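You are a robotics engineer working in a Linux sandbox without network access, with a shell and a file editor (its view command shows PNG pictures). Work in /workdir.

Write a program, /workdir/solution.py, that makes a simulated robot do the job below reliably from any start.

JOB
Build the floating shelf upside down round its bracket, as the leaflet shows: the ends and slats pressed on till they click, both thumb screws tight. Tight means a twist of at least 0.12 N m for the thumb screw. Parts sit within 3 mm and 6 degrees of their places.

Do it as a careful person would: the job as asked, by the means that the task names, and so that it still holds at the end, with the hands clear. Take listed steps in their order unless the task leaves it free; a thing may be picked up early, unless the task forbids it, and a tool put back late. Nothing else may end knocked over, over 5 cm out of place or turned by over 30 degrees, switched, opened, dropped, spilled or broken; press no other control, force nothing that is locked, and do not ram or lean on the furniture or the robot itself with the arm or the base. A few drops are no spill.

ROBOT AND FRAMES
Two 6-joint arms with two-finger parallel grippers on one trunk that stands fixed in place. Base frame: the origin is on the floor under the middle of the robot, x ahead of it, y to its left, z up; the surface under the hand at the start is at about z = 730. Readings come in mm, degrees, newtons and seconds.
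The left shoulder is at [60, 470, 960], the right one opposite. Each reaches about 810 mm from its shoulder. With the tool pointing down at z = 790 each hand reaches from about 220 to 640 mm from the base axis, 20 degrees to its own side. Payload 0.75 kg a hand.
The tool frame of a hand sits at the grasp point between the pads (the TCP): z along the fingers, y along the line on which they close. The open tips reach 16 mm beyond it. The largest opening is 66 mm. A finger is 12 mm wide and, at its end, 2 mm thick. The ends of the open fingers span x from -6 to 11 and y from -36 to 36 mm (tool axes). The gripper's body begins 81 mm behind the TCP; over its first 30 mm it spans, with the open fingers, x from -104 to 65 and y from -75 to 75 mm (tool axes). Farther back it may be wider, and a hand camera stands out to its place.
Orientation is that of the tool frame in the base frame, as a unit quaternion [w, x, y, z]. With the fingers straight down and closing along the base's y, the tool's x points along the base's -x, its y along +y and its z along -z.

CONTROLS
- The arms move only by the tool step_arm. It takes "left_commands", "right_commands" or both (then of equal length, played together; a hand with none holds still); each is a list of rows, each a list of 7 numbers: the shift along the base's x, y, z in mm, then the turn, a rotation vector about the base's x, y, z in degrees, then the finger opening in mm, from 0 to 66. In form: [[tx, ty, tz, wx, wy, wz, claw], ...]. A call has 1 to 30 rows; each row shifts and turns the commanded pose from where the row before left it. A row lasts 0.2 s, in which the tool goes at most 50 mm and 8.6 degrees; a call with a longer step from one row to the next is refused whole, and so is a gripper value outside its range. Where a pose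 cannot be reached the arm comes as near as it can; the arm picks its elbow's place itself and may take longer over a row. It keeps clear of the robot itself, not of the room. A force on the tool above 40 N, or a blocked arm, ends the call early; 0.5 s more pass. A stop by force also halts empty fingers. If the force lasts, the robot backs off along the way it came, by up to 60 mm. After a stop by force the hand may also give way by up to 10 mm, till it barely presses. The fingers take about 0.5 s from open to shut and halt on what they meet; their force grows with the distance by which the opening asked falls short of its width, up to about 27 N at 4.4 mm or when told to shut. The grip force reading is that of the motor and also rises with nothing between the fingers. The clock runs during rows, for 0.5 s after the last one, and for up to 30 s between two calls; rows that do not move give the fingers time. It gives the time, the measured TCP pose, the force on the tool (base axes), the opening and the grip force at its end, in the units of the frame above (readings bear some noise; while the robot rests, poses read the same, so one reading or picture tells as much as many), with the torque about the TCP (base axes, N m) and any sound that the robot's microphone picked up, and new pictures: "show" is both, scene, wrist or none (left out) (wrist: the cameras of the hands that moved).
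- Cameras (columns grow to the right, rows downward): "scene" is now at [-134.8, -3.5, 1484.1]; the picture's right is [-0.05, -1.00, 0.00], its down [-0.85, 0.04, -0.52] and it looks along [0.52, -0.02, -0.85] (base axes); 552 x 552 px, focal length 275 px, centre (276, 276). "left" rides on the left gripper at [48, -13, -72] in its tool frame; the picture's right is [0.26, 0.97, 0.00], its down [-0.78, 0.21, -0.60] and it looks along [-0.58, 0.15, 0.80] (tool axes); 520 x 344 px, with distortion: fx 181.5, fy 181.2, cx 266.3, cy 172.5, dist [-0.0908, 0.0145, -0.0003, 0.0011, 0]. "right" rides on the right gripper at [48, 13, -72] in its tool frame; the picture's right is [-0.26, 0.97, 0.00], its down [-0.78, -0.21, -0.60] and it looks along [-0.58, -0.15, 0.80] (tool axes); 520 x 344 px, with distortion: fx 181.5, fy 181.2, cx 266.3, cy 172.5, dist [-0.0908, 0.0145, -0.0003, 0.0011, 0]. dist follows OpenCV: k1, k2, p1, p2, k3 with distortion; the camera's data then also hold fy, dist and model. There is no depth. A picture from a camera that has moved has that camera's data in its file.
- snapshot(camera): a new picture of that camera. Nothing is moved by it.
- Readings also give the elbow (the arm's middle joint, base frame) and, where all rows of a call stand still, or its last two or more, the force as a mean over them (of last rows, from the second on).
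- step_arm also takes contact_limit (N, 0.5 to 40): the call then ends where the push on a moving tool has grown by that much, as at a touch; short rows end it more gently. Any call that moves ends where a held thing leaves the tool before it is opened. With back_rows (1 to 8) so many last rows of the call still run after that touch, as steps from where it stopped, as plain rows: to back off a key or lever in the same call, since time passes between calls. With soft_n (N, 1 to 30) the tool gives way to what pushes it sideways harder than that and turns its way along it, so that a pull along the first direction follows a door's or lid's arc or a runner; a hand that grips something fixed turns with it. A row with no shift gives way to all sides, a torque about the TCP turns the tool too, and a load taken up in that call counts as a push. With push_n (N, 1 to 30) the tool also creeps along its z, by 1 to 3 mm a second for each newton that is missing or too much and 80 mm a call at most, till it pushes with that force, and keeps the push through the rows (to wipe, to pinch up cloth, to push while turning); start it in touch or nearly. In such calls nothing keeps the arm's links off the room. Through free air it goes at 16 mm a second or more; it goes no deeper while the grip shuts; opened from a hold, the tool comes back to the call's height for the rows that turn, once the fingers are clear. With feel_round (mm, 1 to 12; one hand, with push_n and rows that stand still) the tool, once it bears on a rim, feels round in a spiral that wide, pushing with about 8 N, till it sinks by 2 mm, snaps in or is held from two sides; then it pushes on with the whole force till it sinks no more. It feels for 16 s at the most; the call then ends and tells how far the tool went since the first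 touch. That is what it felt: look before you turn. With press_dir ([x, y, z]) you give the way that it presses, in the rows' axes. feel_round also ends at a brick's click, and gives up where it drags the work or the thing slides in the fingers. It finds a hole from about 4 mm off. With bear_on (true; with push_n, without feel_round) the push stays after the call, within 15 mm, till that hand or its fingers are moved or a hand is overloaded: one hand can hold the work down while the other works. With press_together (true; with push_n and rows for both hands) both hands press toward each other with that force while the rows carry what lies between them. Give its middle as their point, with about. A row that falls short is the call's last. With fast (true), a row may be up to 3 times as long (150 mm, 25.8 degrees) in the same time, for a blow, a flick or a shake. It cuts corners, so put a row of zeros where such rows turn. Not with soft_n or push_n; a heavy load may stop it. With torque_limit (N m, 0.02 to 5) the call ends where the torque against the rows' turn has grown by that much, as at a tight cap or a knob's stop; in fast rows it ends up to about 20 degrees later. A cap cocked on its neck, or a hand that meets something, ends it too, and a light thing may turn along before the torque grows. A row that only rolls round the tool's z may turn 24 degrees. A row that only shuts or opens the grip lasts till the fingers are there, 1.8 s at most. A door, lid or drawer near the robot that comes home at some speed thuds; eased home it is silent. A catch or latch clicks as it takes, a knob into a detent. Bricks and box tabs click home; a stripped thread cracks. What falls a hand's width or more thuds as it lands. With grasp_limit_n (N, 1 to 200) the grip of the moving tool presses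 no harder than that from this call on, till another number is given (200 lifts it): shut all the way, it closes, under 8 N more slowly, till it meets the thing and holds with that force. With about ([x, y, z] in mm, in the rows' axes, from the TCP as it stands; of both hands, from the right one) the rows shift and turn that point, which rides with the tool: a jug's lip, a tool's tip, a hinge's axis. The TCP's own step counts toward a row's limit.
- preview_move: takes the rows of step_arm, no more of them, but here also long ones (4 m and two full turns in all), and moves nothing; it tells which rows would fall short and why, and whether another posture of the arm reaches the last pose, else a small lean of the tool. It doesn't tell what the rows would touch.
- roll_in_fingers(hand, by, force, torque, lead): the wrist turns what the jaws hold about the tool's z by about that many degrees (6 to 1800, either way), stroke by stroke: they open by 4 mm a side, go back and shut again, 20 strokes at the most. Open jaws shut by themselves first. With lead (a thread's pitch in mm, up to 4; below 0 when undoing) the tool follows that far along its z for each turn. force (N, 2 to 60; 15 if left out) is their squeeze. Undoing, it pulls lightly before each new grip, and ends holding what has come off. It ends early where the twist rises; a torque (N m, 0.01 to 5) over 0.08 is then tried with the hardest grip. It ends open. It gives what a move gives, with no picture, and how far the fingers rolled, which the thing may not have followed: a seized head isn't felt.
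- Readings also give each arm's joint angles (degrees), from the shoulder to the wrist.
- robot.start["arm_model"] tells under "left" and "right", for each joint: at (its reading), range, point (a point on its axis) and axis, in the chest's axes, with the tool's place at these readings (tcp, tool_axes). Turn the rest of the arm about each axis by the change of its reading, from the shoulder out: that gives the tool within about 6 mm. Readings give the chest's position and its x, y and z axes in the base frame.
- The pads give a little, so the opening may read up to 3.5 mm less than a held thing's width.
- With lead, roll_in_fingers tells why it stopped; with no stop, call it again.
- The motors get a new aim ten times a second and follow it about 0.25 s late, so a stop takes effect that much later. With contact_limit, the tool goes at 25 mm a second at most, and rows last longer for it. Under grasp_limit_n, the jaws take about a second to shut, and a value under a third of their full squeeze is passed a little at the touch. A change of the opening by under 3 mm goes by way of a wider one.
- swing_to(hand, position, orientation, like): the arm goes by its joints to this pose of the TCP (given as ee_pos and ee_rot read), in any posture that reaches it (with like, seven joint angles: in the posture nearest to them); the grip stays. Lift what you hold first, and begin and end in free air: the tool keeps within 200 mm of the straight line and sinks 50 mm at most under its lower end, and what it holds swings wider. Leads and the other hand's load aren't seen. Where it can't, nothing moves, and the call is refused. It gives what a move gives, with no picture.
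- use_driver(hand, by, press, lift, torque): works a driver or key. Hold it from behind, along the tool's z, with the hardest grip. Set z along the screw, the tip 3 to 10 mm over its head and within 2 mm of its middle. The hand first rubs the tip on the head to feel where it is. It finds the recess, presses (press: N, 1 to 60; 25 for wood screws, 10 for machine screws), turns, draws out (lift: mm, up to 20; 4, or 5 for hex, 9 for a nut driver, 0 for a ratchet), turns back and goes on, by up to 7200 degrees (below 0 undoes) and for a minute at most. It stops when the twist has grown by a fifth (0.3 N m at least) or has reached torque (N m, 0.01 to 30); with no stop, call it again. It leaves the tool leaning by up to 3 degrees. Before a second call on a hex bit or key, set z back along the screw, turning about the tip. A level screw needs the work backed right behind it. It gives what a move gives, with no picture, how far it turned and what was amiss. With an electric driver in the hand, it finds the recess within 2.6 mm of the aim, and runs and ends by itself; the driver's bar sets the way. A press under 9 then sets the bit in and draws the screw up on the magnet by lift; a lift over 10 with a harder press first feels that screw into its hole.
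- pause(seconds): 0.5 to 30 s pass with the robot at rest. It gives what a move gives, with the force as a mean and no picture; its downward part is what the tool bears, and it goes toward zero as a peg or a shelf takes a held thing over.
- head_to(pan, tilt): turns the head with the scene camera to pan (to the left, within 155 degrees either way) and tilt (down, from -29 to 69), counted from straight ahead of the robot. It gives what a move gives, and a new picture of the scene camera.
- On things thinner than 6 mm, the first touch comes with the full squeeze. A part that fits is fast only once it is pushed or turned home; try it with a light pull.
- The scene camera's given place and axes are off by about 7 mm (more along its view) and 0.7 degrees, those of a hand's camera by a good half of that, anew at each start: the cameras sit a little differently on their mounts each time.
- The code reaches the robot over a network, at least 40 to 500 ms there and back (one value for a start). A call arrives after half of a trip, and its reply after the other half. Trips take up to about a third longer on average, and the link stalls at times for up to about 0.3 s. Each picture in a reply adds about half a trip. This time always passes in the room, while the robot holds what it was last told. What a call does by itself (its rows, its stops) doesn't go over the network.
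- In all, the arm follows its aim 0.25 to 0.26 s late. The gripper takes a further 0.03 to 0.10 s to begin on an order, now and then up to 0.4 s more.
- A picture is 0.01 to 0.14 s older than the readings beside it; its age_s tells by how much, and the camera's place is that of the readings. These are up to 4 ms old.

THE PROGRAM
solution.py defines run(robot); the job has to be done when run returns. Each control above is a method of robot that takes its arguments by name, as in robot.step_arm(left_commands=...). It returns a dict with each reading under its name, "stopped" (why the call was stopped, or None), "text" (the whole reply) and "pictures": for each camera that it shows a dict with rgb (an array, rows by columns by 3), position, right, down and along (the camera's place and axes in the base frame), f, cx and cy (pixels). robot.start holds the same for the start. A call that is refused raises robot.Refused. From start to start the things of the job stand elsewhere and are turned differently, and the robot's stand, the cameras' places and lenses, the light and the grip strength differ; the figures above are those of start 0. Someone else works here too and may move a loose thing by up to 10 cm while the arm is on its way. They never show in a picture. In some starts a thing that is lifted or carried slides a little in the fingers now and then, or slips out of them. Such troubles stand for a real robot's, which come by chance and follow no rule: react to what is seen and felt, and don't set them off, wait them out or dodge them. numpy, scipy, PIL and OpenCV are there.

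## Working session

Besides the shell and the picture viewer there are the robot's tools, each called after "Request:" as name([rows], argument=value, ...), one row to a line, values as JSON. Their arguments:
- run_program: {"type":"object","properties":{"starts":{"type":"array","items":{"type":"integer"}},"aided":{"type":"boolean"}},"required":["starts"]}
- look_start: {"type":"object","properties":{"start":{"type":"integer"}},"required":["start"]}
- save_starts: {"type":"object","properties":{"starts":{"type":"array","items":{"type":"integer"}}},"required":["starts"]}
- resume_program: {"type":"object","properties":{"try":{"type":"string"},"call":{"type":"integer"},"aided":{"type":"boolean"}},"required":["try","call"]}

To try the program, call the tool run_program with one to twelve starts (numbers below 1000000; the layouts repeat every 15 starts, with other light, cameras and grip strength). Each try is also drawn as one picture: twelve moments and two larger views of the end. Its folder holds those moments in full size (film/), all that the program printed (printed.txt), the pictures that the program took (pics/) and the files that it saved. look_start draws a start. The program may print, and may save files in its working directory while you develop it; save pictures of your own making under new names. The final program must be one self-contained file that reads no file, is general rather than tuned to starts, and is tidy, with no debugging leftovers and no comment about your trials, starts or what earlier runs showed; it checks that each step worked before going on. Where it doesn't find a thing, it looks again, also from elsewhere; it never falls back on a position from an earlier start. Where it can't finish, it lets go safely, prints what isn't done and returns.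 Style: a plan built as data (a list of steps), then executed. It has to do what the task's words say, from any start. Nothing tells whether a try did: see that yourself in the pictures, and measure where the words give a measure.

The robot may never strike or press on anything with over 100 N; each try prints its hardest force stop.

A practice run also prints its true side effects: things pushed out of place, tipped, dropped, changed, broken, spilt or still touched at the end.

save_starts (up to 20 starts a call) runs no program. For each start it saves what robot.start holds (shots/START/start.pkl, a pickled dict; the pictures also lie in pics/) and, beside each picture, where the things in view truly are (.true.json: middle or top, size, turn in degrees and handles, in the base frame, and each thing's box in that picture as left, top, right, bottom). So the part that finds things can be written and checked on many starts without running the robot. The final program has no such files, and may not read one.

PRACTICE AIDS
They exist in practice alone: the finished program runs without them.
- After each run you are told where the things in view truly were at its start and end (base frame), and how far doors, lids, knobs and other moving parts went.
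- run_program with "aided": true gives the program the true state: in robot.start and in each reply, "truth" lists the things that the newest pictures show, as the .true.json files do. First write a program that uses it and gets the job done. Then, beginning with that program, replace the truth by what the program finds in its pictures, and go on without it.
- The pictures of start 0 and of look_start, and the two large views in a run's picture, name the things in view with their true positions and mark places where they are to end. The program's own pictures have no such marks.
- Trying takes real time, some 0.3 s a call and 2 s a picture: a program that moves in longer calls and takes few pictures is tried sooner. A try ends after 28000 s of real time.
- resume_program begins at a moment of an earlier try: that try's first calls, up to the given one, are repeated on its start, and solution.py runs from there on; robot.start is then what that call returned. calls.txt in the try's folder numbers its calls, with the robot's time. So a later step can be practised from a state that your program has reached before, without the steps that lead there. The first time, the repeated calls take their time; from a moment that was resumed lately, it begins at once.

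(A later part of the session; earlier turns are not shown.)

```bash
cd /workdir; ls; ls src dev; wc -l src/*.py dev/*.py; cat runs/017_start1/dev.txt
```

```text
dev
pics
runs
shots
solution.py
src
start0
dev:
base0.py
build.py
common.py
fing0.py
fing1.py
fing2.py
geo0.py
geo1.py
geo2.py
geo3.py
hooks.py
id0.py
id1.py
k_a.pkl
k_b.pkl
kin0.py
kin1.py
kin2.py
kin3.py
lib.py
mont.py
mounts.pkl
ov0.py
p004.pkl
show0.py
t.py
x1.py
x10.py
x2.py
x3.py
x4.py
x5.py
x6.py
x7.py
x8.py
x9.py

src:
a_math.py
b_shapes.py
c_parts.py
d_vision.py
e_kinematics.py
f_arm.py
g_scene.py
h_planning.py
j_handling.py
   107 src/a_math.py
   122 src/b_shapes.py
    35 src/c_parts.py
   244 src/d_vision.py
    61 src/e_kinematics.py
   153 src/f_arm.py
   107 src/g_scene.py
   169 src/h_planning.py
   116 src/j_handling.py
    32 dev/base0.py
     5 dev/build.py
    28 dev/common.py
    16 dev/fing0.py
    19 dev/fing1.py
    38 dev/fing2.py
    24 dev/geo0.py
    11 dev/geo1.py
    12 dev/geo2.py
    15 dev/geo3.py
    49 dev/hooks.py
    17 dev/id0.py
    12 dev/id1.py
    15 dev/kin0.py
     9 dev/kin1.py
     8 dev/kin2.py
    46 dev/kin3.py
    83 dev/lib.py
    19 dev/mont.py
    23 dev/ov0.py
     4 dev/show0.py
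    13 dev/t.py
    31 dev/x1.py
    50 dev/x10.py
    21 dev/x2.py
    15 dev/x3.py
    11 dev/x4.py
    11 dev/x5.py
    49 dev/x6.py
    16 dev/x7.py
    19 dev/x8.py
    39 dev/x9.py
  1874 total
[12 c10]  look 1 l 0.7s [-0.5 -3.7 -1.6 1.6 -0.4 -5.3] 
[15 c12]  look 2 l 0.2s [-0.2 -1.3 0.3 0.1 0.1 0.] 
[18 c14]  look 3 l 0.2s [0.5 -0.7 -0. 0. -0.2 0.] 
[30 c23]  look 4 r 0.8s [1. -3.3 -0. 1.1 1.2 1.9] 
[33 c25]  look 5 r 0.2s [-0.2 0.5 -0.7 -0.2 -0. 0.] 
[36 c27]  look 6 r 0.3s [0.5 -0.3 0.4 0.1 0.3 0.] 
[40 c28] CLEAR rib 1.93 left [457. 322. 739.] -180.00
[48 c31]  look 7 l 0.2s [0.5 -0.8 0.9 -0. -0. 0.1] rib:0.70/109[-0.4 0. 0. 0. 0. -0.] E[-0.5 0. 0.5] t0.0/0
[50 c33]  look 8 l 0.2s [0.2 -0.7 0.2 -0. -0. -0.1] 
[59 c41]  look 9 l 0.2s [0.2 -0.6 -0.3 -0.1 0. -0.] rib:0.71/127[0.6 0.2 0.3 -0. 0.2 0.2] E[-1.7 -0.6 -0.6] t0.2/0
[63 c43]  look 10 l 0.3s [-1.1 -1. 0.1 -0. -0.2 0.1] rib:0.69/132[-0.1 0.1 0.1 -0.2 -0.2 -0.1] E[-0.9 -0.1 -0.1] t3.3/4
[66 c45]  look 11 l 0.3s [0.1 -0.4 0.4 0. 0. 0.1] rib:0.75/130[-0. 0.1 0.1 0. -0.4 0.2] E[-0.8 -0.3 0.3] t0.5/1
[68 c47]  look 12 l 0.3s [-0.1 0. -0. -0. -0. -0.] rib:0.76/129[0. -0. -0. -0. -0.1 0.] E[-1.3 1.1 -0.1] t0.7/0
[76 c54]  look 13 l 0.3s [-0.3 -0. -0.4 -0. -0. 0.] rib:0.80/128[-0. 0.5 0. 0. 0. -0.] E[-0.6 -0.1 0.5] t0.0/0
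[86 c57]  look 14 l 0.3s [0.5 -0.4 -0.5 -0.1 -0. 0.2] panel:0.65/275[0.1 -0.3 0. 0. 0. 0.2] E[-1.2 -0.8 0.] t0.0/0
[88 c59]  look 15 l 0.2s [-0.1 -0.3 0.1 0. 0. -0.1] 
[105 c70]  look 16 l 0.3s [-0. 0.1 -0.4 0.1 0. 0.1] panel:0.73/290[1.4 -0.5 0. 0. 0. 0.7] E[-0.9 -0.6 0.2] t0.0/0
[105 c70] dragged [3.14 1.4 0.18 0. 0. 0.97]
[105 c70] SAVED drag call 70
[105 c70] PICK rib 2.84 left [-26.4 0. 29.58 175.73 0. 38.96]
[109 c72]  look 17 l 0.2s [-0.3 0. 0.3 -0. -0.1 0.] rib:0.92/109[0.1 0.7 0. 0. 0. -0.4] E[-0.7 -0.1 0.5] t0.0/0
[111 c74]  look 18 l 0.2s [-0.2 0.2 -0.1 0.1 -0. -0.] 
[121 c82]  look 19 l 0.3s [0.1 0. -0.3 -0. -0.1 -0.1] rib:0.69/163[0.1 -0.1 0. -0.1 -0.1 0.2] E[-0.3 0.8 0.4] t0.2/0
[128 c84]  look 20 l 0.6s [-0.3 -0.8 0.6 0.2 0. -0.3] panel:0.68/544[-0. 1.2 0. 0. 0. 0.6] E[-0.9 0.9 0.2] t0.0/0 rib:0.72/159[-0.1 -0.1 -0.1 0.3 0.1 -0.2] E[-1.4 0.3 -0.3] t7.6/7
[130 c86]  look 21 l 0.2s [-0.2 0. -0. 0. 0.1 -0.1] rib:0.80/160[0. -0.2 0. -0.2 -0.1 -0.] E[-1.4 0.5 -1.] t5.8/6
[132 c88]  look 22 l 0.3s [0.1 -0.2 0. 0.1 0. 0.] rib:0.73/162[0. 0.3 0. 0.5 -0. 0.] E[-1.1 0.9 -1.1] t4.1/4
[134 c89] start [-4.77 -0.06 6.34 3.49 2.77 -0.07]
[135 c90]  sweep -2.20 [-4.26 -0.29 2.48 3.77 3.23 -0.27] [-10.0, 14.3, 8.2]
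[137 c91]  sweep -1.40 [-2.18 -0.75 -1.56 3.29 3.14 -0.25] [2.4, -6.3, 9.8]
[138 c92]  sweep -0.60 [-1.06 0.09 -1.95 2.29 1.68 -0.17] [3.4, -11.0, 14.0]
[140 c93]  sweep 0.20 [-0.5 0.38 -1.89 1.47 0.65 -0.3] [1.3, -6.5, 15.2]
[142 c94]  sweep 1.00 [0.09 0.42 -1.87 0.75 -0.27 -0.31] [0.2, -4.5, 16.3]
[143 c95]  home [0. 0.5 -1.86 0.64 -0.27 -0.33] [1.9, -6.8, 18.1]
[144 c97]  look 23 l 0.4s [-0.5 -0.2 -0.2 -0. -0. 0.1] panel:0.70/477[-0.5 0.5 0. 0. 0. -0.3] E[-1.7 0.2 0.2] t0.0/0 rib:0.70/136[-0.1 -0.3 0.5 -0.4 -0.2 0.] E[-2. 0.6 -0.7] t0.5/0
[144 c97] RESULT rib [0.47 -0.45 -1.35 0.3 -0.39 -0.19]
[150 c101]  look 24 l 0.2s [-0.1 -0. -0.2 0.1 0.1 -0.1] rib:0.68/117[-0.3 -0. 0.6 -0.2 0.3 0.] E[-2.2 0.7 -0.1] t0.2/0
[150 c101] FINAL [0.15 -0.45 -0.75 0.13 -0.09 -0.15]
[150 c101] PICK rib 1.12 left [25.42 0. 30.43 -0. -162. -0.]
[158 c104]  look 25 l 0.2s [0.6 0.1 0.4 0. 0.1 0.1] rib:0.88/112[0.5 -0.5 0. 0. 0. 0.4] E[-0.4 0.3 0.5] t0.0/0
[160 c106]  look 26 l 0.3s [0.2 -0. -0.1 -0. -0. 0.1] 
[168 c113]  look 27 l 0.2s [0.1 0.3 -0. 0. -0.1 0.] rib:0.63/164[0.1 0.3 -0.3 -0.3 -0.1 -0.5] E[-0.8 1.1 0.2] t0.5/0
[177 c117]  look 28 l 0.6s [-0.1 0.5 0.4 -0. 0. 0.] panel:0.66/438[-0.1 -0.5 0. 0. 0. 0.3] E[-0.9 -0.9 0.2] t0.0/0 rib:0.76/162[1.7 0. -2.7 -0.1 -4.2 0.3] E[-1. -0.7 -1.5] t8.2/8
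[179 c119]  look 29 l 0.3s [-0.3 0. -0.1 -0. 0. 0.] rib:0.73/162[0.2 0. -0. -0. -0.2 0.1] E[-2.3 -1. -1.4] t4.1/3
[181 c121]  look 30 l 0.3s [-0.3 -0.1 0. 0. 0. -0.] rib:0.79/156[0. 0. -0.2 -0. -0.1 -0.1] E[-2. -0.7 -1.4] t4.6/4
[182 c122] start [-4.61 1.18 11.48 3.09 2.78 0.19]
[184 c123]  sweep -2.20 [-3.79 -1. 5.86 2.98 3.37 0.29] [-6.2, 10.0, 1.6]
[185 c124]  sweep -1.40 [-2.04 -1.53 0.86 2.89 3.37 0.16] [-5.2, 7.8, 2.1]
[187 c125]  sweep -0.60 [-0.56 -0.23 -2.14 2.07 1.99 0.05] [-3.5, 6.9, 6.2]
[189 c126]  sweep 0.20 [0.87 0.42 -2.07 1.19 0.74 0.27] [-7.5, 10.6, 9.8]
[191 c127]  sweep 1.00 [1.86 0.38 -1.99 0.17 0.06 0.1] [-5.6, 8.6, 8.5]
[192 c128]  home [2.03 0.59 -2.04 0.16 -0.05 0.1] [-0.8, 0.2, 15.8]
[193 c130]  look 31 l 0.6s [-0.3 0.1 -0.2 -0. -0. -0.] panel:0.68/363[1.3 -1.4 0. 0. 0. 0.4] E[-1.9 0.7 0.2] t0.0/0 rib:0.77/131[0.2 0. 0.1 0. -0.2 -0.1] E[-1.9 0.2 -1.1] t0.3/0
[193 c130] RESULT rib [0.07 0.35 -1.76 -0.11 -0.32 -0.25]
[199 c134]  look 32 l 0.2s [-0.3 -0.4 0. -0. -0.1 -0.1] rib:0.81/112[-0.3 0.1 0.9 0.2 0.1 -0.1] E[-1.5 -0.1 -0.2] t0.2/0
[199 c134] FINAL [-0.21 0.5 -0.9 0.12 -0.21 -0.37]
[199 c134] PICK rib 0.64 left [24.18 0. 31.24 -0. -170. -0.]
[207 c137]  look 33 l 0.2s [0.3 0.2 0.1 -0. -0.1 0.3] rib:0.90/116[0.2 -0.2 0. 0. 0. -0.3] E[-0.4 0.3 0.5] t0.0/0
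[209 c139]  look 34 l 0.2s [0.4 0.1 0.3 0.1 0.1 0.] 
[216 c145]  look 35 l 0.3s [0.3 0.3 -0. 0. -0. 0.1] rib:0.60/150[-0.2 0.2 -0.3 -0.4 -0.1 -0.6] E[-1.1 1.6 -0.2] t0.9/1
[223 c147]  look 36 l 0.3s [-0.1 0.3 0. 0.1 -0.1 -0.1] panel:0.62/250[0.7 -0.3 0. 0. 0. 0.3] E[-0.9 -0.3 0.2] t0.0/0 rib:0.80/149[0.1 0. -0.4 -0.1 -0.1 0.2] E[-1.2 -0. -0.6] t7.3/7
[224 c149]  look 37 l 0.2s [-0.1 -0.1 0.1 -0.1 -0. -0.1] rib:0.77/146[0.2 0. -0.2 -0. -0.1 0.1] E[-1.4 -1. -0.2] t4.8/4
[226 c151]  look 38 l 0.2s [-0. -0. 0. -0. 0. 0.] rib:0.75/147[0.2 0. -0.1 -0.1 -0.2 0.1] E[-0.9 -0.2 -0.3] t4.6/4
[227 c152] start [-8.31 1.17 2.64 4.23 3.37 0.12]
[228 c153]  sweep -2.20 [-3.78 0.89 1.68 3.19 2.94 -0.08] [-8.6, 10.6, 22.5]
[230 c154]  sweep -1.40 [-2.49 0.7 0.92 3.51 3.05 0.28] [-6.3, 7.9, 22.4]
[232 c155]  sweep -0.60 [-1.09 0.21 -5.67 2.38 2.15 -0.11] [-5.1, 5.1, 17.6]
[234 c156]  sweep 0.20 [0.46 1. -10.01 1.44 1.13 -0.14] [-6.3, 7.9, 17.7]
[236 c157]  sweep 0.20 [1.29 1.59 -10.69 0.61 -0.23 -0.17] [-0.8, 2.6, 27.0]
[237 c158]  home [1.44 1.54 -10.71 0.38 -0.11 -0.19] [-3.6, 4.1, 31.1]
[238 c160]  look 39 l 0.7s [-0.9 -0. 0.2 -0. -0.1 -0.] panel:0.60/226[-0.7 -0. 0. 0. 0. 0.] E[-1.7 -1.3 0.2] t0.0/0 rib:0.52/113[-2.2 0.2 4.5 -0. 6.4 -0.2] E[0.6 -0.6 -6.] t6.5/0
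[238 c160] RESULT rib [-4.06 0.15 -6.61 -0.36 6.49 -0.38]
[243 c164]  look 40 l 0.2s [-0.1 0.5 -0.6 -0. -0. 0.] rib:0.70/113[0.3 0.1 -1.1 1.7 -0.2 0.5] E[-0.3 -1.6 -7.1] t6.4/0
[243 c164] FINAL [-3.89 0.29 -7.71 1.34 6.24 0.]
[243 c164] SAVED ribs call 164
[243 c164] PICK spar 1.79 left [35.18 0. 27.24 -0. -170. -0.]
[250 c166]  look 41 l 0.2s [-0.2 -0. -0.1 0. -0.2 0.1] spar:0.73/212[0.9 -0.3 0. 0. 0. -0.3] E[-0.9 -0. 0.] t0.0/0
[252 c168]  look 42 l 0.2s [-0.1 -0.3 0.3 -0.1 0. 0.1] 
[261 c176]  look 43 l 0.3s [-0.2 0.1 0.1 -0. -0.1 -0.1] spar:0.55/209[0.3 -0.1 -0.1 -0.3 -0.4 -0.1] E[-1.6 0.2 -0.1] t0.5/0
[261 c176] SAVED sparheld call 176
[266 c178]  look 44 l 0.5s [-0.3 0.3 0.2 -0. -0.2 0.1] panel:0.69/184[-0.9 2.5 0. 0. 0. 0.3] E[-2.3 -0.6 0.2] t0.0/0 spar:0.59/220[0. 0.1 -0. 0.3 0. 0.4] E[-2.4 -1. 0.3] t4.9/5
[268 c180]  look 45 l 0.3s [-0.1 0.2 -0.3 0. 0. 0.1] spar:0.61/220[-0. -0.1 0. -0.1 0.1 0.] E[-1.8 -1.2 1.3] t2.7/3
[270 c182]  look 46 l 0.3s [-0. 0. 0. 0. -0. 0.] spar:0.62/219[-0. 0. 0.1 0.1 0. -0.1] E[-2.8 -1.6 0.3] t2.4/2
[271 c183] start [-3.5 0.03 32.95 2.01 0.37 -0.08]
[272 c184]  sweep -2.20 [-2.96 1.74 28.48 2.19 1.02 0.23] [-7.1, 7.2, 4.3]
[274 c185]  sweep -1.40 [-5.31 2.01 18.77 2.91 1.45 0.34] [-6.5, 8.6, 3.2]
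[276 c186]  sweep -0.60 [-0.74 -1.26 15.34 1.71 0.52 0.18] [-2.9, 2.6, 7.2]
[278 c187]  sweep 0.20 [1.41 -2.78 14.63 0.84 -0.24 0.21] [-4.1, 2.8, 9.1]
[280 c188]  sweep 1.00 [1.07 -2.92 12.8 0.36 -0.09 0.27] [-6.7, 5.8, 6.2]
[281 c189]  sweep 1.00 [1.23 -3.14 12.24 0.27 -0.02 0.28] [4.2, -6.2, 8.7]
[283 c190]  sweep 1.80 [1.26 -3.52 11.85 0.28 -0.18 0.29] [1.0, -2.7, 8.7]
[285 c191]  sweep 2.60 [2.3 -4. 10.35 0.44 -0.17 0.27] [-7.2, 4.3, 6.6]
[287 c192]  sweep 2.60 [2.65 -4.09 9.83 0.26 -0.02 0.12] [-8.8, 7.4, 10.4]
[289 c193]  sweep 3.40 [3.23 -3.71 9.93 0.42 -0.01 0.02] [-8.0, 5.3, 9.4]
[290 c194]  sweep 4.20 [3.54 -3.66 9.94 0.42 -0.02 0.1] [-9.6, 10.2, 9.5]
[292 c195]  sweep 5.00 [4.01 -3.51 9.88 0.36 0.06 0.27] [-13.0, 10.7, 12.6]
[294 c196]  sweep 5.80 [4.3 -3.63 9.98 0.35 0.06 0.11] [-9.2, 7.2, 12.1]
[295 c197]  home [4.23 -3.62 9.94 0.27 -0.03 0.12] [4.8, -4.0, 17.6]
[296 c199]  look 47 l 0.3s [0.3 0.1 -0.5 0.2 0.1 0.1] panel:0.52/179[-0.7 -0.2 0. 0. 0. 0.2] E[-1.8 -1.1 0.2] t0.0/0 spar:0.63/199[0. 0.3 0.1 -0.1 0. -0.8] E[-2.5 -0.8 -1.1] t0.1/3
[296 c199] RESULT spar [-5.58 -0.19 10.71 0.03 0.1 -0.72]
[302 c203]  look 48 l 0.3s [0.3 0. -0.5 -0. -0.1 0.] spar:0.88/216[0.1 0.5 0.8 1.5 0.2 1.] E[-1.9 0.9 -0.4] t1.5/0
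[302 c203] FINAL [-5.48 0.31 11.47 1.51 0.28 0.3]
[302 c203] SAVED spar call 203
[302 c203] VIA end 3.32 left [313. 66. 739.] 90.00 10.39
[317 c206]  look 49 l 0.2s [0.2 0.3 -0.1 0.1 -0. -0.] end:0.84/93[0.6 0.1 0. 0. 0. -0.1] E[-0.1 0.4 -0.8] t0.0/0
[320 c208]  look 50 l 0.2s [-0. 0.4 0. -0.1 -0. 0.] 
[329 c216]  look 51 l 0.2s [0.1 0.3 0.2 -0. -0. 0.1] end:0.71/161[-0.2 0.3 0. 0.1 -0.1 0.4] E[-0.6 0.9 -0.6] t0.5/0
[333 c218]  look 52 l 0.2s [-0.5 -0.3 0.6 0.1 -0.2 0.1] end:0.86/162[0.2 -0. -0. -0.1 -0.1 -0.1] E[-1.8 0.5 -1.3] t2.8/2
[334 c220]  look 53 l 0.2s [-0.5 0.5 0.1 -0. -0.1 0.] end:0.86/161[0. -0.1 -0.1 -0.2 -0. -0.1] E[-1.9 0.5 -1.] t1.8/2
[336 c222]  look 54 l 0.2s [-0.2 0.3 0.1 -0. -0. -0.] end:0.87/144[0. -0.1 -0.1 -0.1 0.1 -0.2] E[-2.3 0.6 -1.4] t0.9/1
[343 c228]  look 55 l 0.2s [-0. -0.1 -0.2 0. 0. -0.] end:0.79/166[-0.5 0. 0. 0. 0. 0.2] E[-2.4 0.1 -0.8] t0.0/0
[343 c228] PICK end 0.70 right [-27.18 0. 27.24 179.32 0. 15.69]
[353 c232]  look 56 r 0.3s [-0.2 -0.7 -0.2 -0. 0.3 -0.] end:0.92/141[-0.8 -0.6 0. 0. 0. 0.1] E[-1.8 -0.7 -0.8] t0.0/0
[355 c234]  look 57 r 0.2s [-0.1 0.3 -0.2 0.1 0.1 -0.1] 
[363 c241]  look 58 r 0.3s [-0.1 0.1 0.4 0.1 0.1 0.] end:0.77/170[0.8 0.3 0.1 0.3 -0.1 0.2] E[-1.5 -0. -1.9] t0.9/1
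[374 c245]  look 59 r 0.9s [0.9 0.4 -0.5 0.1 0.2 -0.] panel:0.60/213[0.3 2.5 0. 0. 0. 0.1] E[-1.6 0.4 0.2] t0.0/0 end:0.79/169[0.1 -0. -0. 0.4 0. -0.1] E[-0.4 -0.8 -0.2] t2.0/3
[376 c247]  look 60 r 0.3s [-0.2 -0.1 0.1 -0. 0. -0.1] end:0.80/170[0. 0. 0. -0. 0. -0.] E[-0.6 -0.7 -0.3] t2.3/3
[378 c249]  look 61 r 0.2s [0.1 -0.2 -0. 0. 0. -0.] end:0.79/170[-0. 0. 0. 0. -0. -0.] E[-0.5 -0.4 -0.6] t2.2/3
[379 c250] start [-1.09 0.08 10.99 1.03 1.94 0.24]
[381 c251]  sweep -2.20 [-2.13 0.12 8.99 1.02 1.94 0.12] [-1.3, -2.3, 3.3]
[383 c252]  sweep -1.40 [-1.73 -0.03 6.33 1.01 2.29 0.01] [-3.1, -3.0, 3.2]
[384 c253]  sweep -0.60 [-1.12 -0.12 3.44 1.11 2.05 -0.23] [-6.6, -5.9, 4.3]
[386 c254]  sweep 0.20 [-1.04 0.09 -0.35 0.54 1.49 -0.18] [-2.7, -2.8, 4.9]
[388 c255]  >> step_arm None heard: snap
[388 c255]  sweep 1.00 [-0.81 -0.3 -1.24 0.55 1.02 -0.06] [-5.9, -6.9, 11.2]
[389 c256]  home [-0.34 -0.28 -1.24 -0.13 0.23 0.12] [1.4, 2.3, 18.7]
[390 c258]  look 62 r 0.5s [-0.2 -0. 0.1 0. 0. 0.] panel:0.74/87[-0.6 -0.7 0. 0. 0. -0.2] E[-2.6 -0.9 0.2] t0.0/0 end:0.79/172[0. -0.6 0.5 -0.7 -0.3 -0.4] E[-0.3 -0.1 -1.3] t0.5/0
[390 c258] RESULT end [0.99 -0.3 -0.73 -0.48 -0.1 -0.05]
[396 c262]  look 63 r 0.2s [-0.1 0. 0.2 -0.1 -0.1 0.1] end:0.80/159[-0.2 -0.2 -0.2 0.4 -0.1 -0.4] E[-1.3 0. -1.5] t0.2/0
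[396 c262] FINAL [0.8 -0.51 -0.96 -0.05 -0.23 -0.44]
[396 c262] PICK end 0.65 left [27.18 0. 27.24 -0. -170. -0.]
[406 c266]  look 64 l 0.1s [0.1 0.4 0.1 -0. 0. 0.1] end:0.77/147[-0.7 -0.1 0. 0. 0. -0.1] E[-0.4 0.6 -0.8] t0.0/0
[408 c268]  look 65 l 0.1s [0.1 0.1 0.2 0.2 -0. -0.] 
[417 c276]  look 66 l 0.2s [-0.3 0.2 -0.4 0. -0.1 -0.1] end:0.82/176[0.4 0.2 0.7 0.3 0.2 -0.1] E[-0.7 0.7 0.4] t0.1/0
[423 c278]  look 67 l 1.6s [-0.8 -0.1 -0.2 0. -0.3 0.1] panel:0.63/198[-0.1 -0.8 0. 0. 0. 0.2] E[-2.1 -1.8 0.2] t0.0/0 end:0.68/174[0.1 -0. 0.1 -0.3 -0. 0.] E[-1.4 0.1 0.2] t6.0/6
[426 c280]  look 68 l 0.3s [-0.3 -0.1 0.6 -0. -0.1 0.] end:0.73/174[0. -0. -0. -0.1 -0.1 0.] E[-1.3 -0.3 -0.6] t2.8/3
[428 c282]  look 69 l 0.2s [-0.1 -0.1 -0.1 -0. -0.1 0.] end:0.76/174[0. 0. -0.1 -0. -0.1 -0.] E[-1.6 -0.4 -0.8] t2.6/3
[430 c283] start [-3.2 -0.35 10.42 1.1 2.16 -0.07]
[431 c284]  sweep -2.20 [-0.66 -0.3 9.14 0.85 1.71 -0.08] [-3.5, 5.2, 2.1]
[433 c285]  sweep -1.40 [-0.54 0.36 8.2 0.7 1.59 0.37] [2.0, 0.5, 4.5]
[434 c286]  sweep -0.60 [-0.7 0.42 6.99 0.7 1.83 0.49] [-6.6, 5.0, 4.0]
[436 c287]  sweep 0.20 [-1.25 0.23 4.12 0.94 1.93 0.4] [-4.9, 5.3, 2.3]
[438 c288]  sweep 1.00 [-1.35 0.24 0.33 0.83 1.22 0.3] [-0.6, -0.2, 4.1]
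[440 c289]  >> step_arm None heard: snap
[440 c289]  sweep 1.80 [-0.33 0.67 -0.64 0.59 0.76 0.29] [-4.5, 5.4, 11.3]
[441 c290]  home [0.94 0.89 -0.36 -0.21 -0.51 0.02] [3.7, -2.9, 16.0]
[442 c292]  look 70 l 2.5s [-0.3 -0.2 0.1 0. -0.1 0.] panel:0.67/110[-0.2 -1.2 0. 0. 0. -0.2] E[-3. -1.3 0.2] t0.0/0 end:0.76/176[0. 0. 0.4 0. -0. -0.1] E[-0.8 0.1 -0.8] t0.6/0
[442 c292] RESULT end [-0.51 -1.41 -0.27 0.22 0.54 0.27]
[450 c296]  look 71 l 0.3s [-0.5 0.1 -0.1 0. -0.1 0.1] end:0.73/164[0.6 0.6 -0.9 0.3 -1.1 -0.3] E[-1.3 -0.5 -1.7] t0.7/0
[450 c296] FINAL [0.13 -0.78 -1.16 0.5 -0.56 -0.]
[456 c297] SAVED ends call 297
```

```bash
cd /workdir; cat dev/x10.py dev/common.py dev/hooks.py
```

```text
def insert(bench,arm,seat,first,tilt,back=2.2,force=3,amp=2.5,home=8,sweep=5,tall=0):
    part=arm.held; panel=bench.panel
    S=lambda: panel.pose@seat
    out=outward(arm,S()); side=np.cross(Z,out); sg=np.sign(out@S()[:3,:3])
    def at(r,t,z,k): return tool_for(arm,moved(S(),out*r+side*t+Z*z)@twist(np.r_[0,0,0,-sg[1]*tilt[1]*k,sg[0]*tilt[0]*k,0]))
    def now():
        d=part.pose[:3,3]-S()[:3,3]; return np.r_[d@out,d@side,d[2],gap(S(),part.pose)[3:]*(-sg[1],sg[0],1)]
    low=-carry(twist(np.r_[0,0,0,tilt[1],tilt[0],0]),part.shape.corners)[:,2].min(); clicks=arm.clicks
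    travel(bench,arm,at(-back-7,0,max(first+low+32,tall),1),12); bench.look(arm,{panel:panel.level_spread(1.5,1)})
    for h in (18,9,3):
        arm.glide(at(-back-h*.2,0,first+low+h,1),4); h!=3 and bench.look(arm)
    say('start',now()); F=-Z*force; r=-back; k=1; stall=0
    for n in range(22):
        z=now()[2]; sunk=z<first+low-2.2
        if n>1 and sunk: k=max(0,k-.34)
        dr=.8*(n>0)*(stall>0 or k>0)
        arm.through([at(r+dr*(i+1)/6,amp*np.sin((i+1)*np.pi/3)*(n>0),z,k) for i in range(6 if n else 3)],push=load(arm,F*(1+.5*sunk),part.pose[:3,3])); r+=dr
        stall=0 if now()[2]<z-1 else stall+1
        say(' sweep',r,now(),arm.reply[arm.hand+'_force'])
        if arm.clicks>clicks or (k==0 and stall and now()[2]<2.5) or r>sweep: break
    arm.through([at(*now()[:3],0)]*3,push=load(arm,-Z*home,part.pose[:3,3])); say(' home',now(),arm.reply[arm.hand+'_force'])
    arm.through([arm.pose]*2,push=load(arm,-Z*1,part.pose[:3,3]))
    bench.look(arm,{panel:panel.level_spread(1.5,1)}); say('RESULT',part.name,rel(bench,part,seat))
    let_go(bench,arm,panel); arm.grip(66); bench.look(arm,{part:part.level_spread(1,1,1.5,1.5)}); say('FINAL',rel(bench,part,seat))
def fetch(bench,name,seat,keep_out=[],lift_=0):
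    panel=bench.panel; seats=[seat@turn(Z,a) for a in ((0,) if name=='bracket' else (0,180))]
    for _ in range(3):
        parts=[p for p in bench.parts if p.name==name and p.on is None]; goals=[Stop(bench,parts[0],panel.pose@s,1,lift_) for s in seats]
        cost,arm,grasp,part,s=min([(*choose_grasp(Stop(bench,p,p.pose),g),p,s) for p in parts for g,s in zip(goals,seats)],key=lambda o:o[0])
        if arm:
            say('PICK',name,cost,arm.hand,gap(np.eye(4),grasp.pose)); pick(bench,arm,part,grasp); lift(bench,arm); return arm,s
        t=time.process_time(); cost,arm,grasp,place,part=min([(*best_spot(bench,p,keep_out,goals),p) for p in parts],key=lambda o:o[0]); say('VIA',name,cost,arm and arm.hand,place[:3,3],heading(place),time.process_time()-t)
        pick(bench,arm,part,grasp); lift(bench,arm); put_down(bench,arm,place)
def run(robot):
    bench=setup(robot); panel=bench.panel
    target=bench.board.pose@shift(16,{50:-25,-50:20}.get(round(bench.board.pose[1,3]),0),0)
    lane=[Body(Shape([(-60,60,-170,170,0,40)]),[Link(between(panel.pose,target,k))]) for k in (0,.5,1)]
    for part in bench.parts:
        if part.name in('rib','end','screw','spar') and min(b.shape.clearance(carry(inverse(b.pose)@part.pose,part.shape.points)).min() for b in lane)<4:
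            cost,arm,grasp,place=best_spot(bench,part,lane); say('CLEAR',part.name,cost,arm and arm.hand,place[:3,3],heading(place))
            pick(bench,arm,part,grasp); lift(bench,arm); put_down(bench,arm,place)
    drag(bench,target); say('dragged',gap(target,panel.pose)); save(bench,'drag')
    for y in GROOVES:
        arm,seat=fetch(bench,'rib',shift(-4,y,5)); insert(bench,arm,seat,5,(3,3))
    save(bench,'ribs')
    arm,seat=fetch(bench,'spar',shift(-4,0,10)@turn(Z,90)); save(bench,'sparheld'); insert(bench,arm,seat,32,(.5,2)); save(bench,'spar')
    for y in DOWELS:
        arm,seat=fetch(bench,'end',shift(-4,y,10)); insert(bench,arm,seat,6,(2,1),tall=45)
    for a in bench.arms: park(bench,a)
    save(bench,'ends')
def rel(bench,part,seat): return gap(bench.panel.pose@seat,part.pose)
def setup(robot):
    bench=Bench(robot); from_truth(bench,robot.start['truth']); bx,by=bench.board.pose[:2,3]
    for arm in bench.arms: park(bench,arm)
    for arm in bench.arms:
        s=SIDES[arm.hand]; first=True
        for x,y,yaw,p in ((bx-90,by+200*s,-20*s,0),(bx-30,by+130*s,-50*s,20),(bx-60,by+200*s,-100*s,10)):
            T=shift(x,y,890)@turn(Z,yaw)@turn(Y,-p)@DOWN
            while not np.isfinite(strain(arm,T)): T=moved(T,(-10,10*s,0))
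            travel(bench,arm,T,10)
            if first: bench.calibrate_camera(arm); first=False
            bench.look(arm)
        park(bench,arm)
    return bench
def save(bench,name):
    st=dict(calls=STATE['calls'],n=STATE['n'],board=bench.board.pose,parts=[(p.name,p.link.value,p.on and (p.on.hand if isinstance(p.on,Arm) else 'panel'),p.grasp and GRASPS[p.shape].index(p.grasp),p.grasp and vars(p.grasp)) for p in bench.parts],
        arms={a.hand:{k:getattr(a,k) for k in ('errors','doubt','aim','wound','opening','joints')}|dict(mount=a.mount.value) for a in bench.arms})
    pickle.dump(st,open('state_%s.pkl'%name,'wb')); say('SAVED',name,'call',STATE['calls'])
def restore(robot,path):
    st=pickle.load(open(path,'rb')); robot.start['pictures'].update({h:robot.snapshot(camera=h)['pictures'][h] for h in SIDES}); bench=Bench(robot); bench.board=Body(BOARD,[Link(st['board'])])
    SH=dict(rib=RIB,spar=SPAR,end=END,drilled=DRILLED,slat=SLAT,panel=PANEL,bracket=BRACKET,screw=SCREW)
    for a in bench.arms:
        d=st['arms'][a.hand]; a.mount.value=d.pop('mount'); vars(a).update(d); a.read(robot.start)
    bench.parts=[Part(n,SH[n],v) for n,v,*_ in st['parts']]; bench.panel=[p for p in bench.parts if p.name=='panel'][0]
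    for p,(_,_,on,_,g) in zip(bench.parts,st['parts']):
        p.on=on and getattr(bench,on)
        if on in SIDES: p.on.held=p; p.grasp=Grasp(g['pose'],g['width'],g['cost'],g['droop'])
    STATE['calls']=st['calls']+2; STATE['n']=st['n']; return bench
import pickle,os,time,traceback
np.set_printoptions(precision=2,suppress=True,linewidth=220)
START=int(os.getcwd().split('start')[-1]) if 'start' in os.getcwd() else 0
LOG=open('dev.txt','w',buffering=1) if 'start' in os.getcwd() else None
STATE={'t':0,'n':0,'calls':0}
def say(*a): print('[%d c%d]'%(STATE['t'],STATE['calls']),*[('%.2f'%x if isinstance(x,(float,np.floating)) else re.sub(r'(?<=\[) +|(?<= ) +| +(?=\])','',str(x))) for x in a],file=LOG)
def _draw(view,s=1.5):
    im=cv2.resize(np.ascontiguousarray(view.rgb[...,::-1]),None,fx=s,fy=s,interpolation=cv2.INTER_CUBIC)
    for m in gather([view],None,2,4):
        hit=(m.strength*np.exp(-.5*(m.offsets/.9)**4)).max(1)
        for p,h in zip(m.pixels,hit): cv2.circle(im,tuple(np.int32(((p+.5)*s-.5)*16)),12,(0,255,0) if h>.3 else (255,0,255),-1,cv2.LINE_AA,4)
    return np.ascontiguousarray(im[::-1,::-1]) if view.rgb.shape[0]!=view.rgb.shape[1] else im
_look=Bench.look
def _hook_look(self,arm,sought=None,*a,**k):
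    t=time.process_time(); before=arm.pose; old={p:p.link.value for p in self.parts}; v=_look(self,arm,sought,*a,**k); t=time.process_time()-t
    STATE['n']+=1; n=STATE['n']; im=_draw(v); cv2.putText(im,'%d t%d %s'%(n,STATE['t'],arm.hand),(4,14),0,.5,(0,255,255),1); cv2.imwrite('v%03d.jpg'%n,im)
    txt=' '.join('%s:%.2f/%d%s'%(p.name,*agreement([v],p),str(gap(old[p],p.link.value).round(1))+_terr(p)) for p in dict.fromkeys([*(sought or {}),*([arm.held] if arm.held else [])]) if p in old)
    say('  look',n,arm.hand[0],'%.1fs'%t,gap(before,arm.pose).round(1),txt)
    pickle.dump(dict(rgb=v.rgb,focal=v.focal,centre=v.centre,dist=v.dist,tool=arm.pose,mount=arm.mount.value,width=arm.width,hand=arm.hand,truth=STATE.get('truth'),old=[old.get(p) for p in self.parts],board=self.board.pose,parts=[(p.name,p.pose,'arm' if isinstance(p.on,Arm) else p.on and 'panel') for p in self.parts]),open('v%03d.pkl'%n,'wb'))
    return v
Bench.look=_hook_look
_call=Arm.call
def _hook_call(self,control,**o):
    r=_call(self,control,**o); STATE['t']=r['t']; STATE['calls']+=1
    extra=[l for l in r['text'].split('\n') if not any(l.startswith(k) for k in ('t:','left_','right_','left j','right j','chest','head pan','truth'))]
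    if extra or r['stopped']: say('  >>',control,r['stopped'],' | '.join(extra)[:600])
    return r
Arm.call=_hook_call
_view=Bench.view
class _Tap:
    def __init__(s,r): s.r=r
    def snapshot(s,**k): x=s.r.snapshot(**k); STATE['truth']=x.get('truth') or []; return x
def _hook_view(self,arm):
    STATE['calls']+=1; r=self.robot; self.robot=_Tap(r)
    try: return _view(self,arm)
    finally: self.robot=r
def _terr(p):
    T=[x for x in STATE.get('truth',[]) if dict(slat='plain',end='end piece').get(p.name,p.name) in x['name']]
    if not T: return ''
    x=min(T,key=lambda x:norm(p.middle-x['centre'])); tilt=np.degrees(np.arccos(np.clip(p.pose[2,2],-1,1)))
    return ' E%s t%.1f/%d'%(str((p.middle-x['centre']).round(1)),tilt,x['tilt'])
Bench.view=_hook_view
def from_truth(bench,th):
    for x in th:
        c=x['centre']; n=x['name']; z=x['foot_top_z'][0]; at=lambda a,z=z: shift(c[0],c[1],z)@turn(Z,x['yaw']+a)
        if 'board' in n: bench.board=Body(BOARD,[Link(at(90,739))]); continue
        for key,name,shape,a in (('rib','rib',RIB,90),('spar','spar',SPAR,0),('end piece','end',END,90),('drilled','drilled',DRILLED,0),('plain slat','slat',SLAT,0),('panel','panel',PANEL,90),('bracket','bracket',BRACKET,90),('screw','screw',SCREW,0)):
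            if key in n and not x['tilt']: bench.parts.append(Part(name,shape,at(a)))
    bench.panel=[p for p in bench.parts if p.name=='panel'][0]
```

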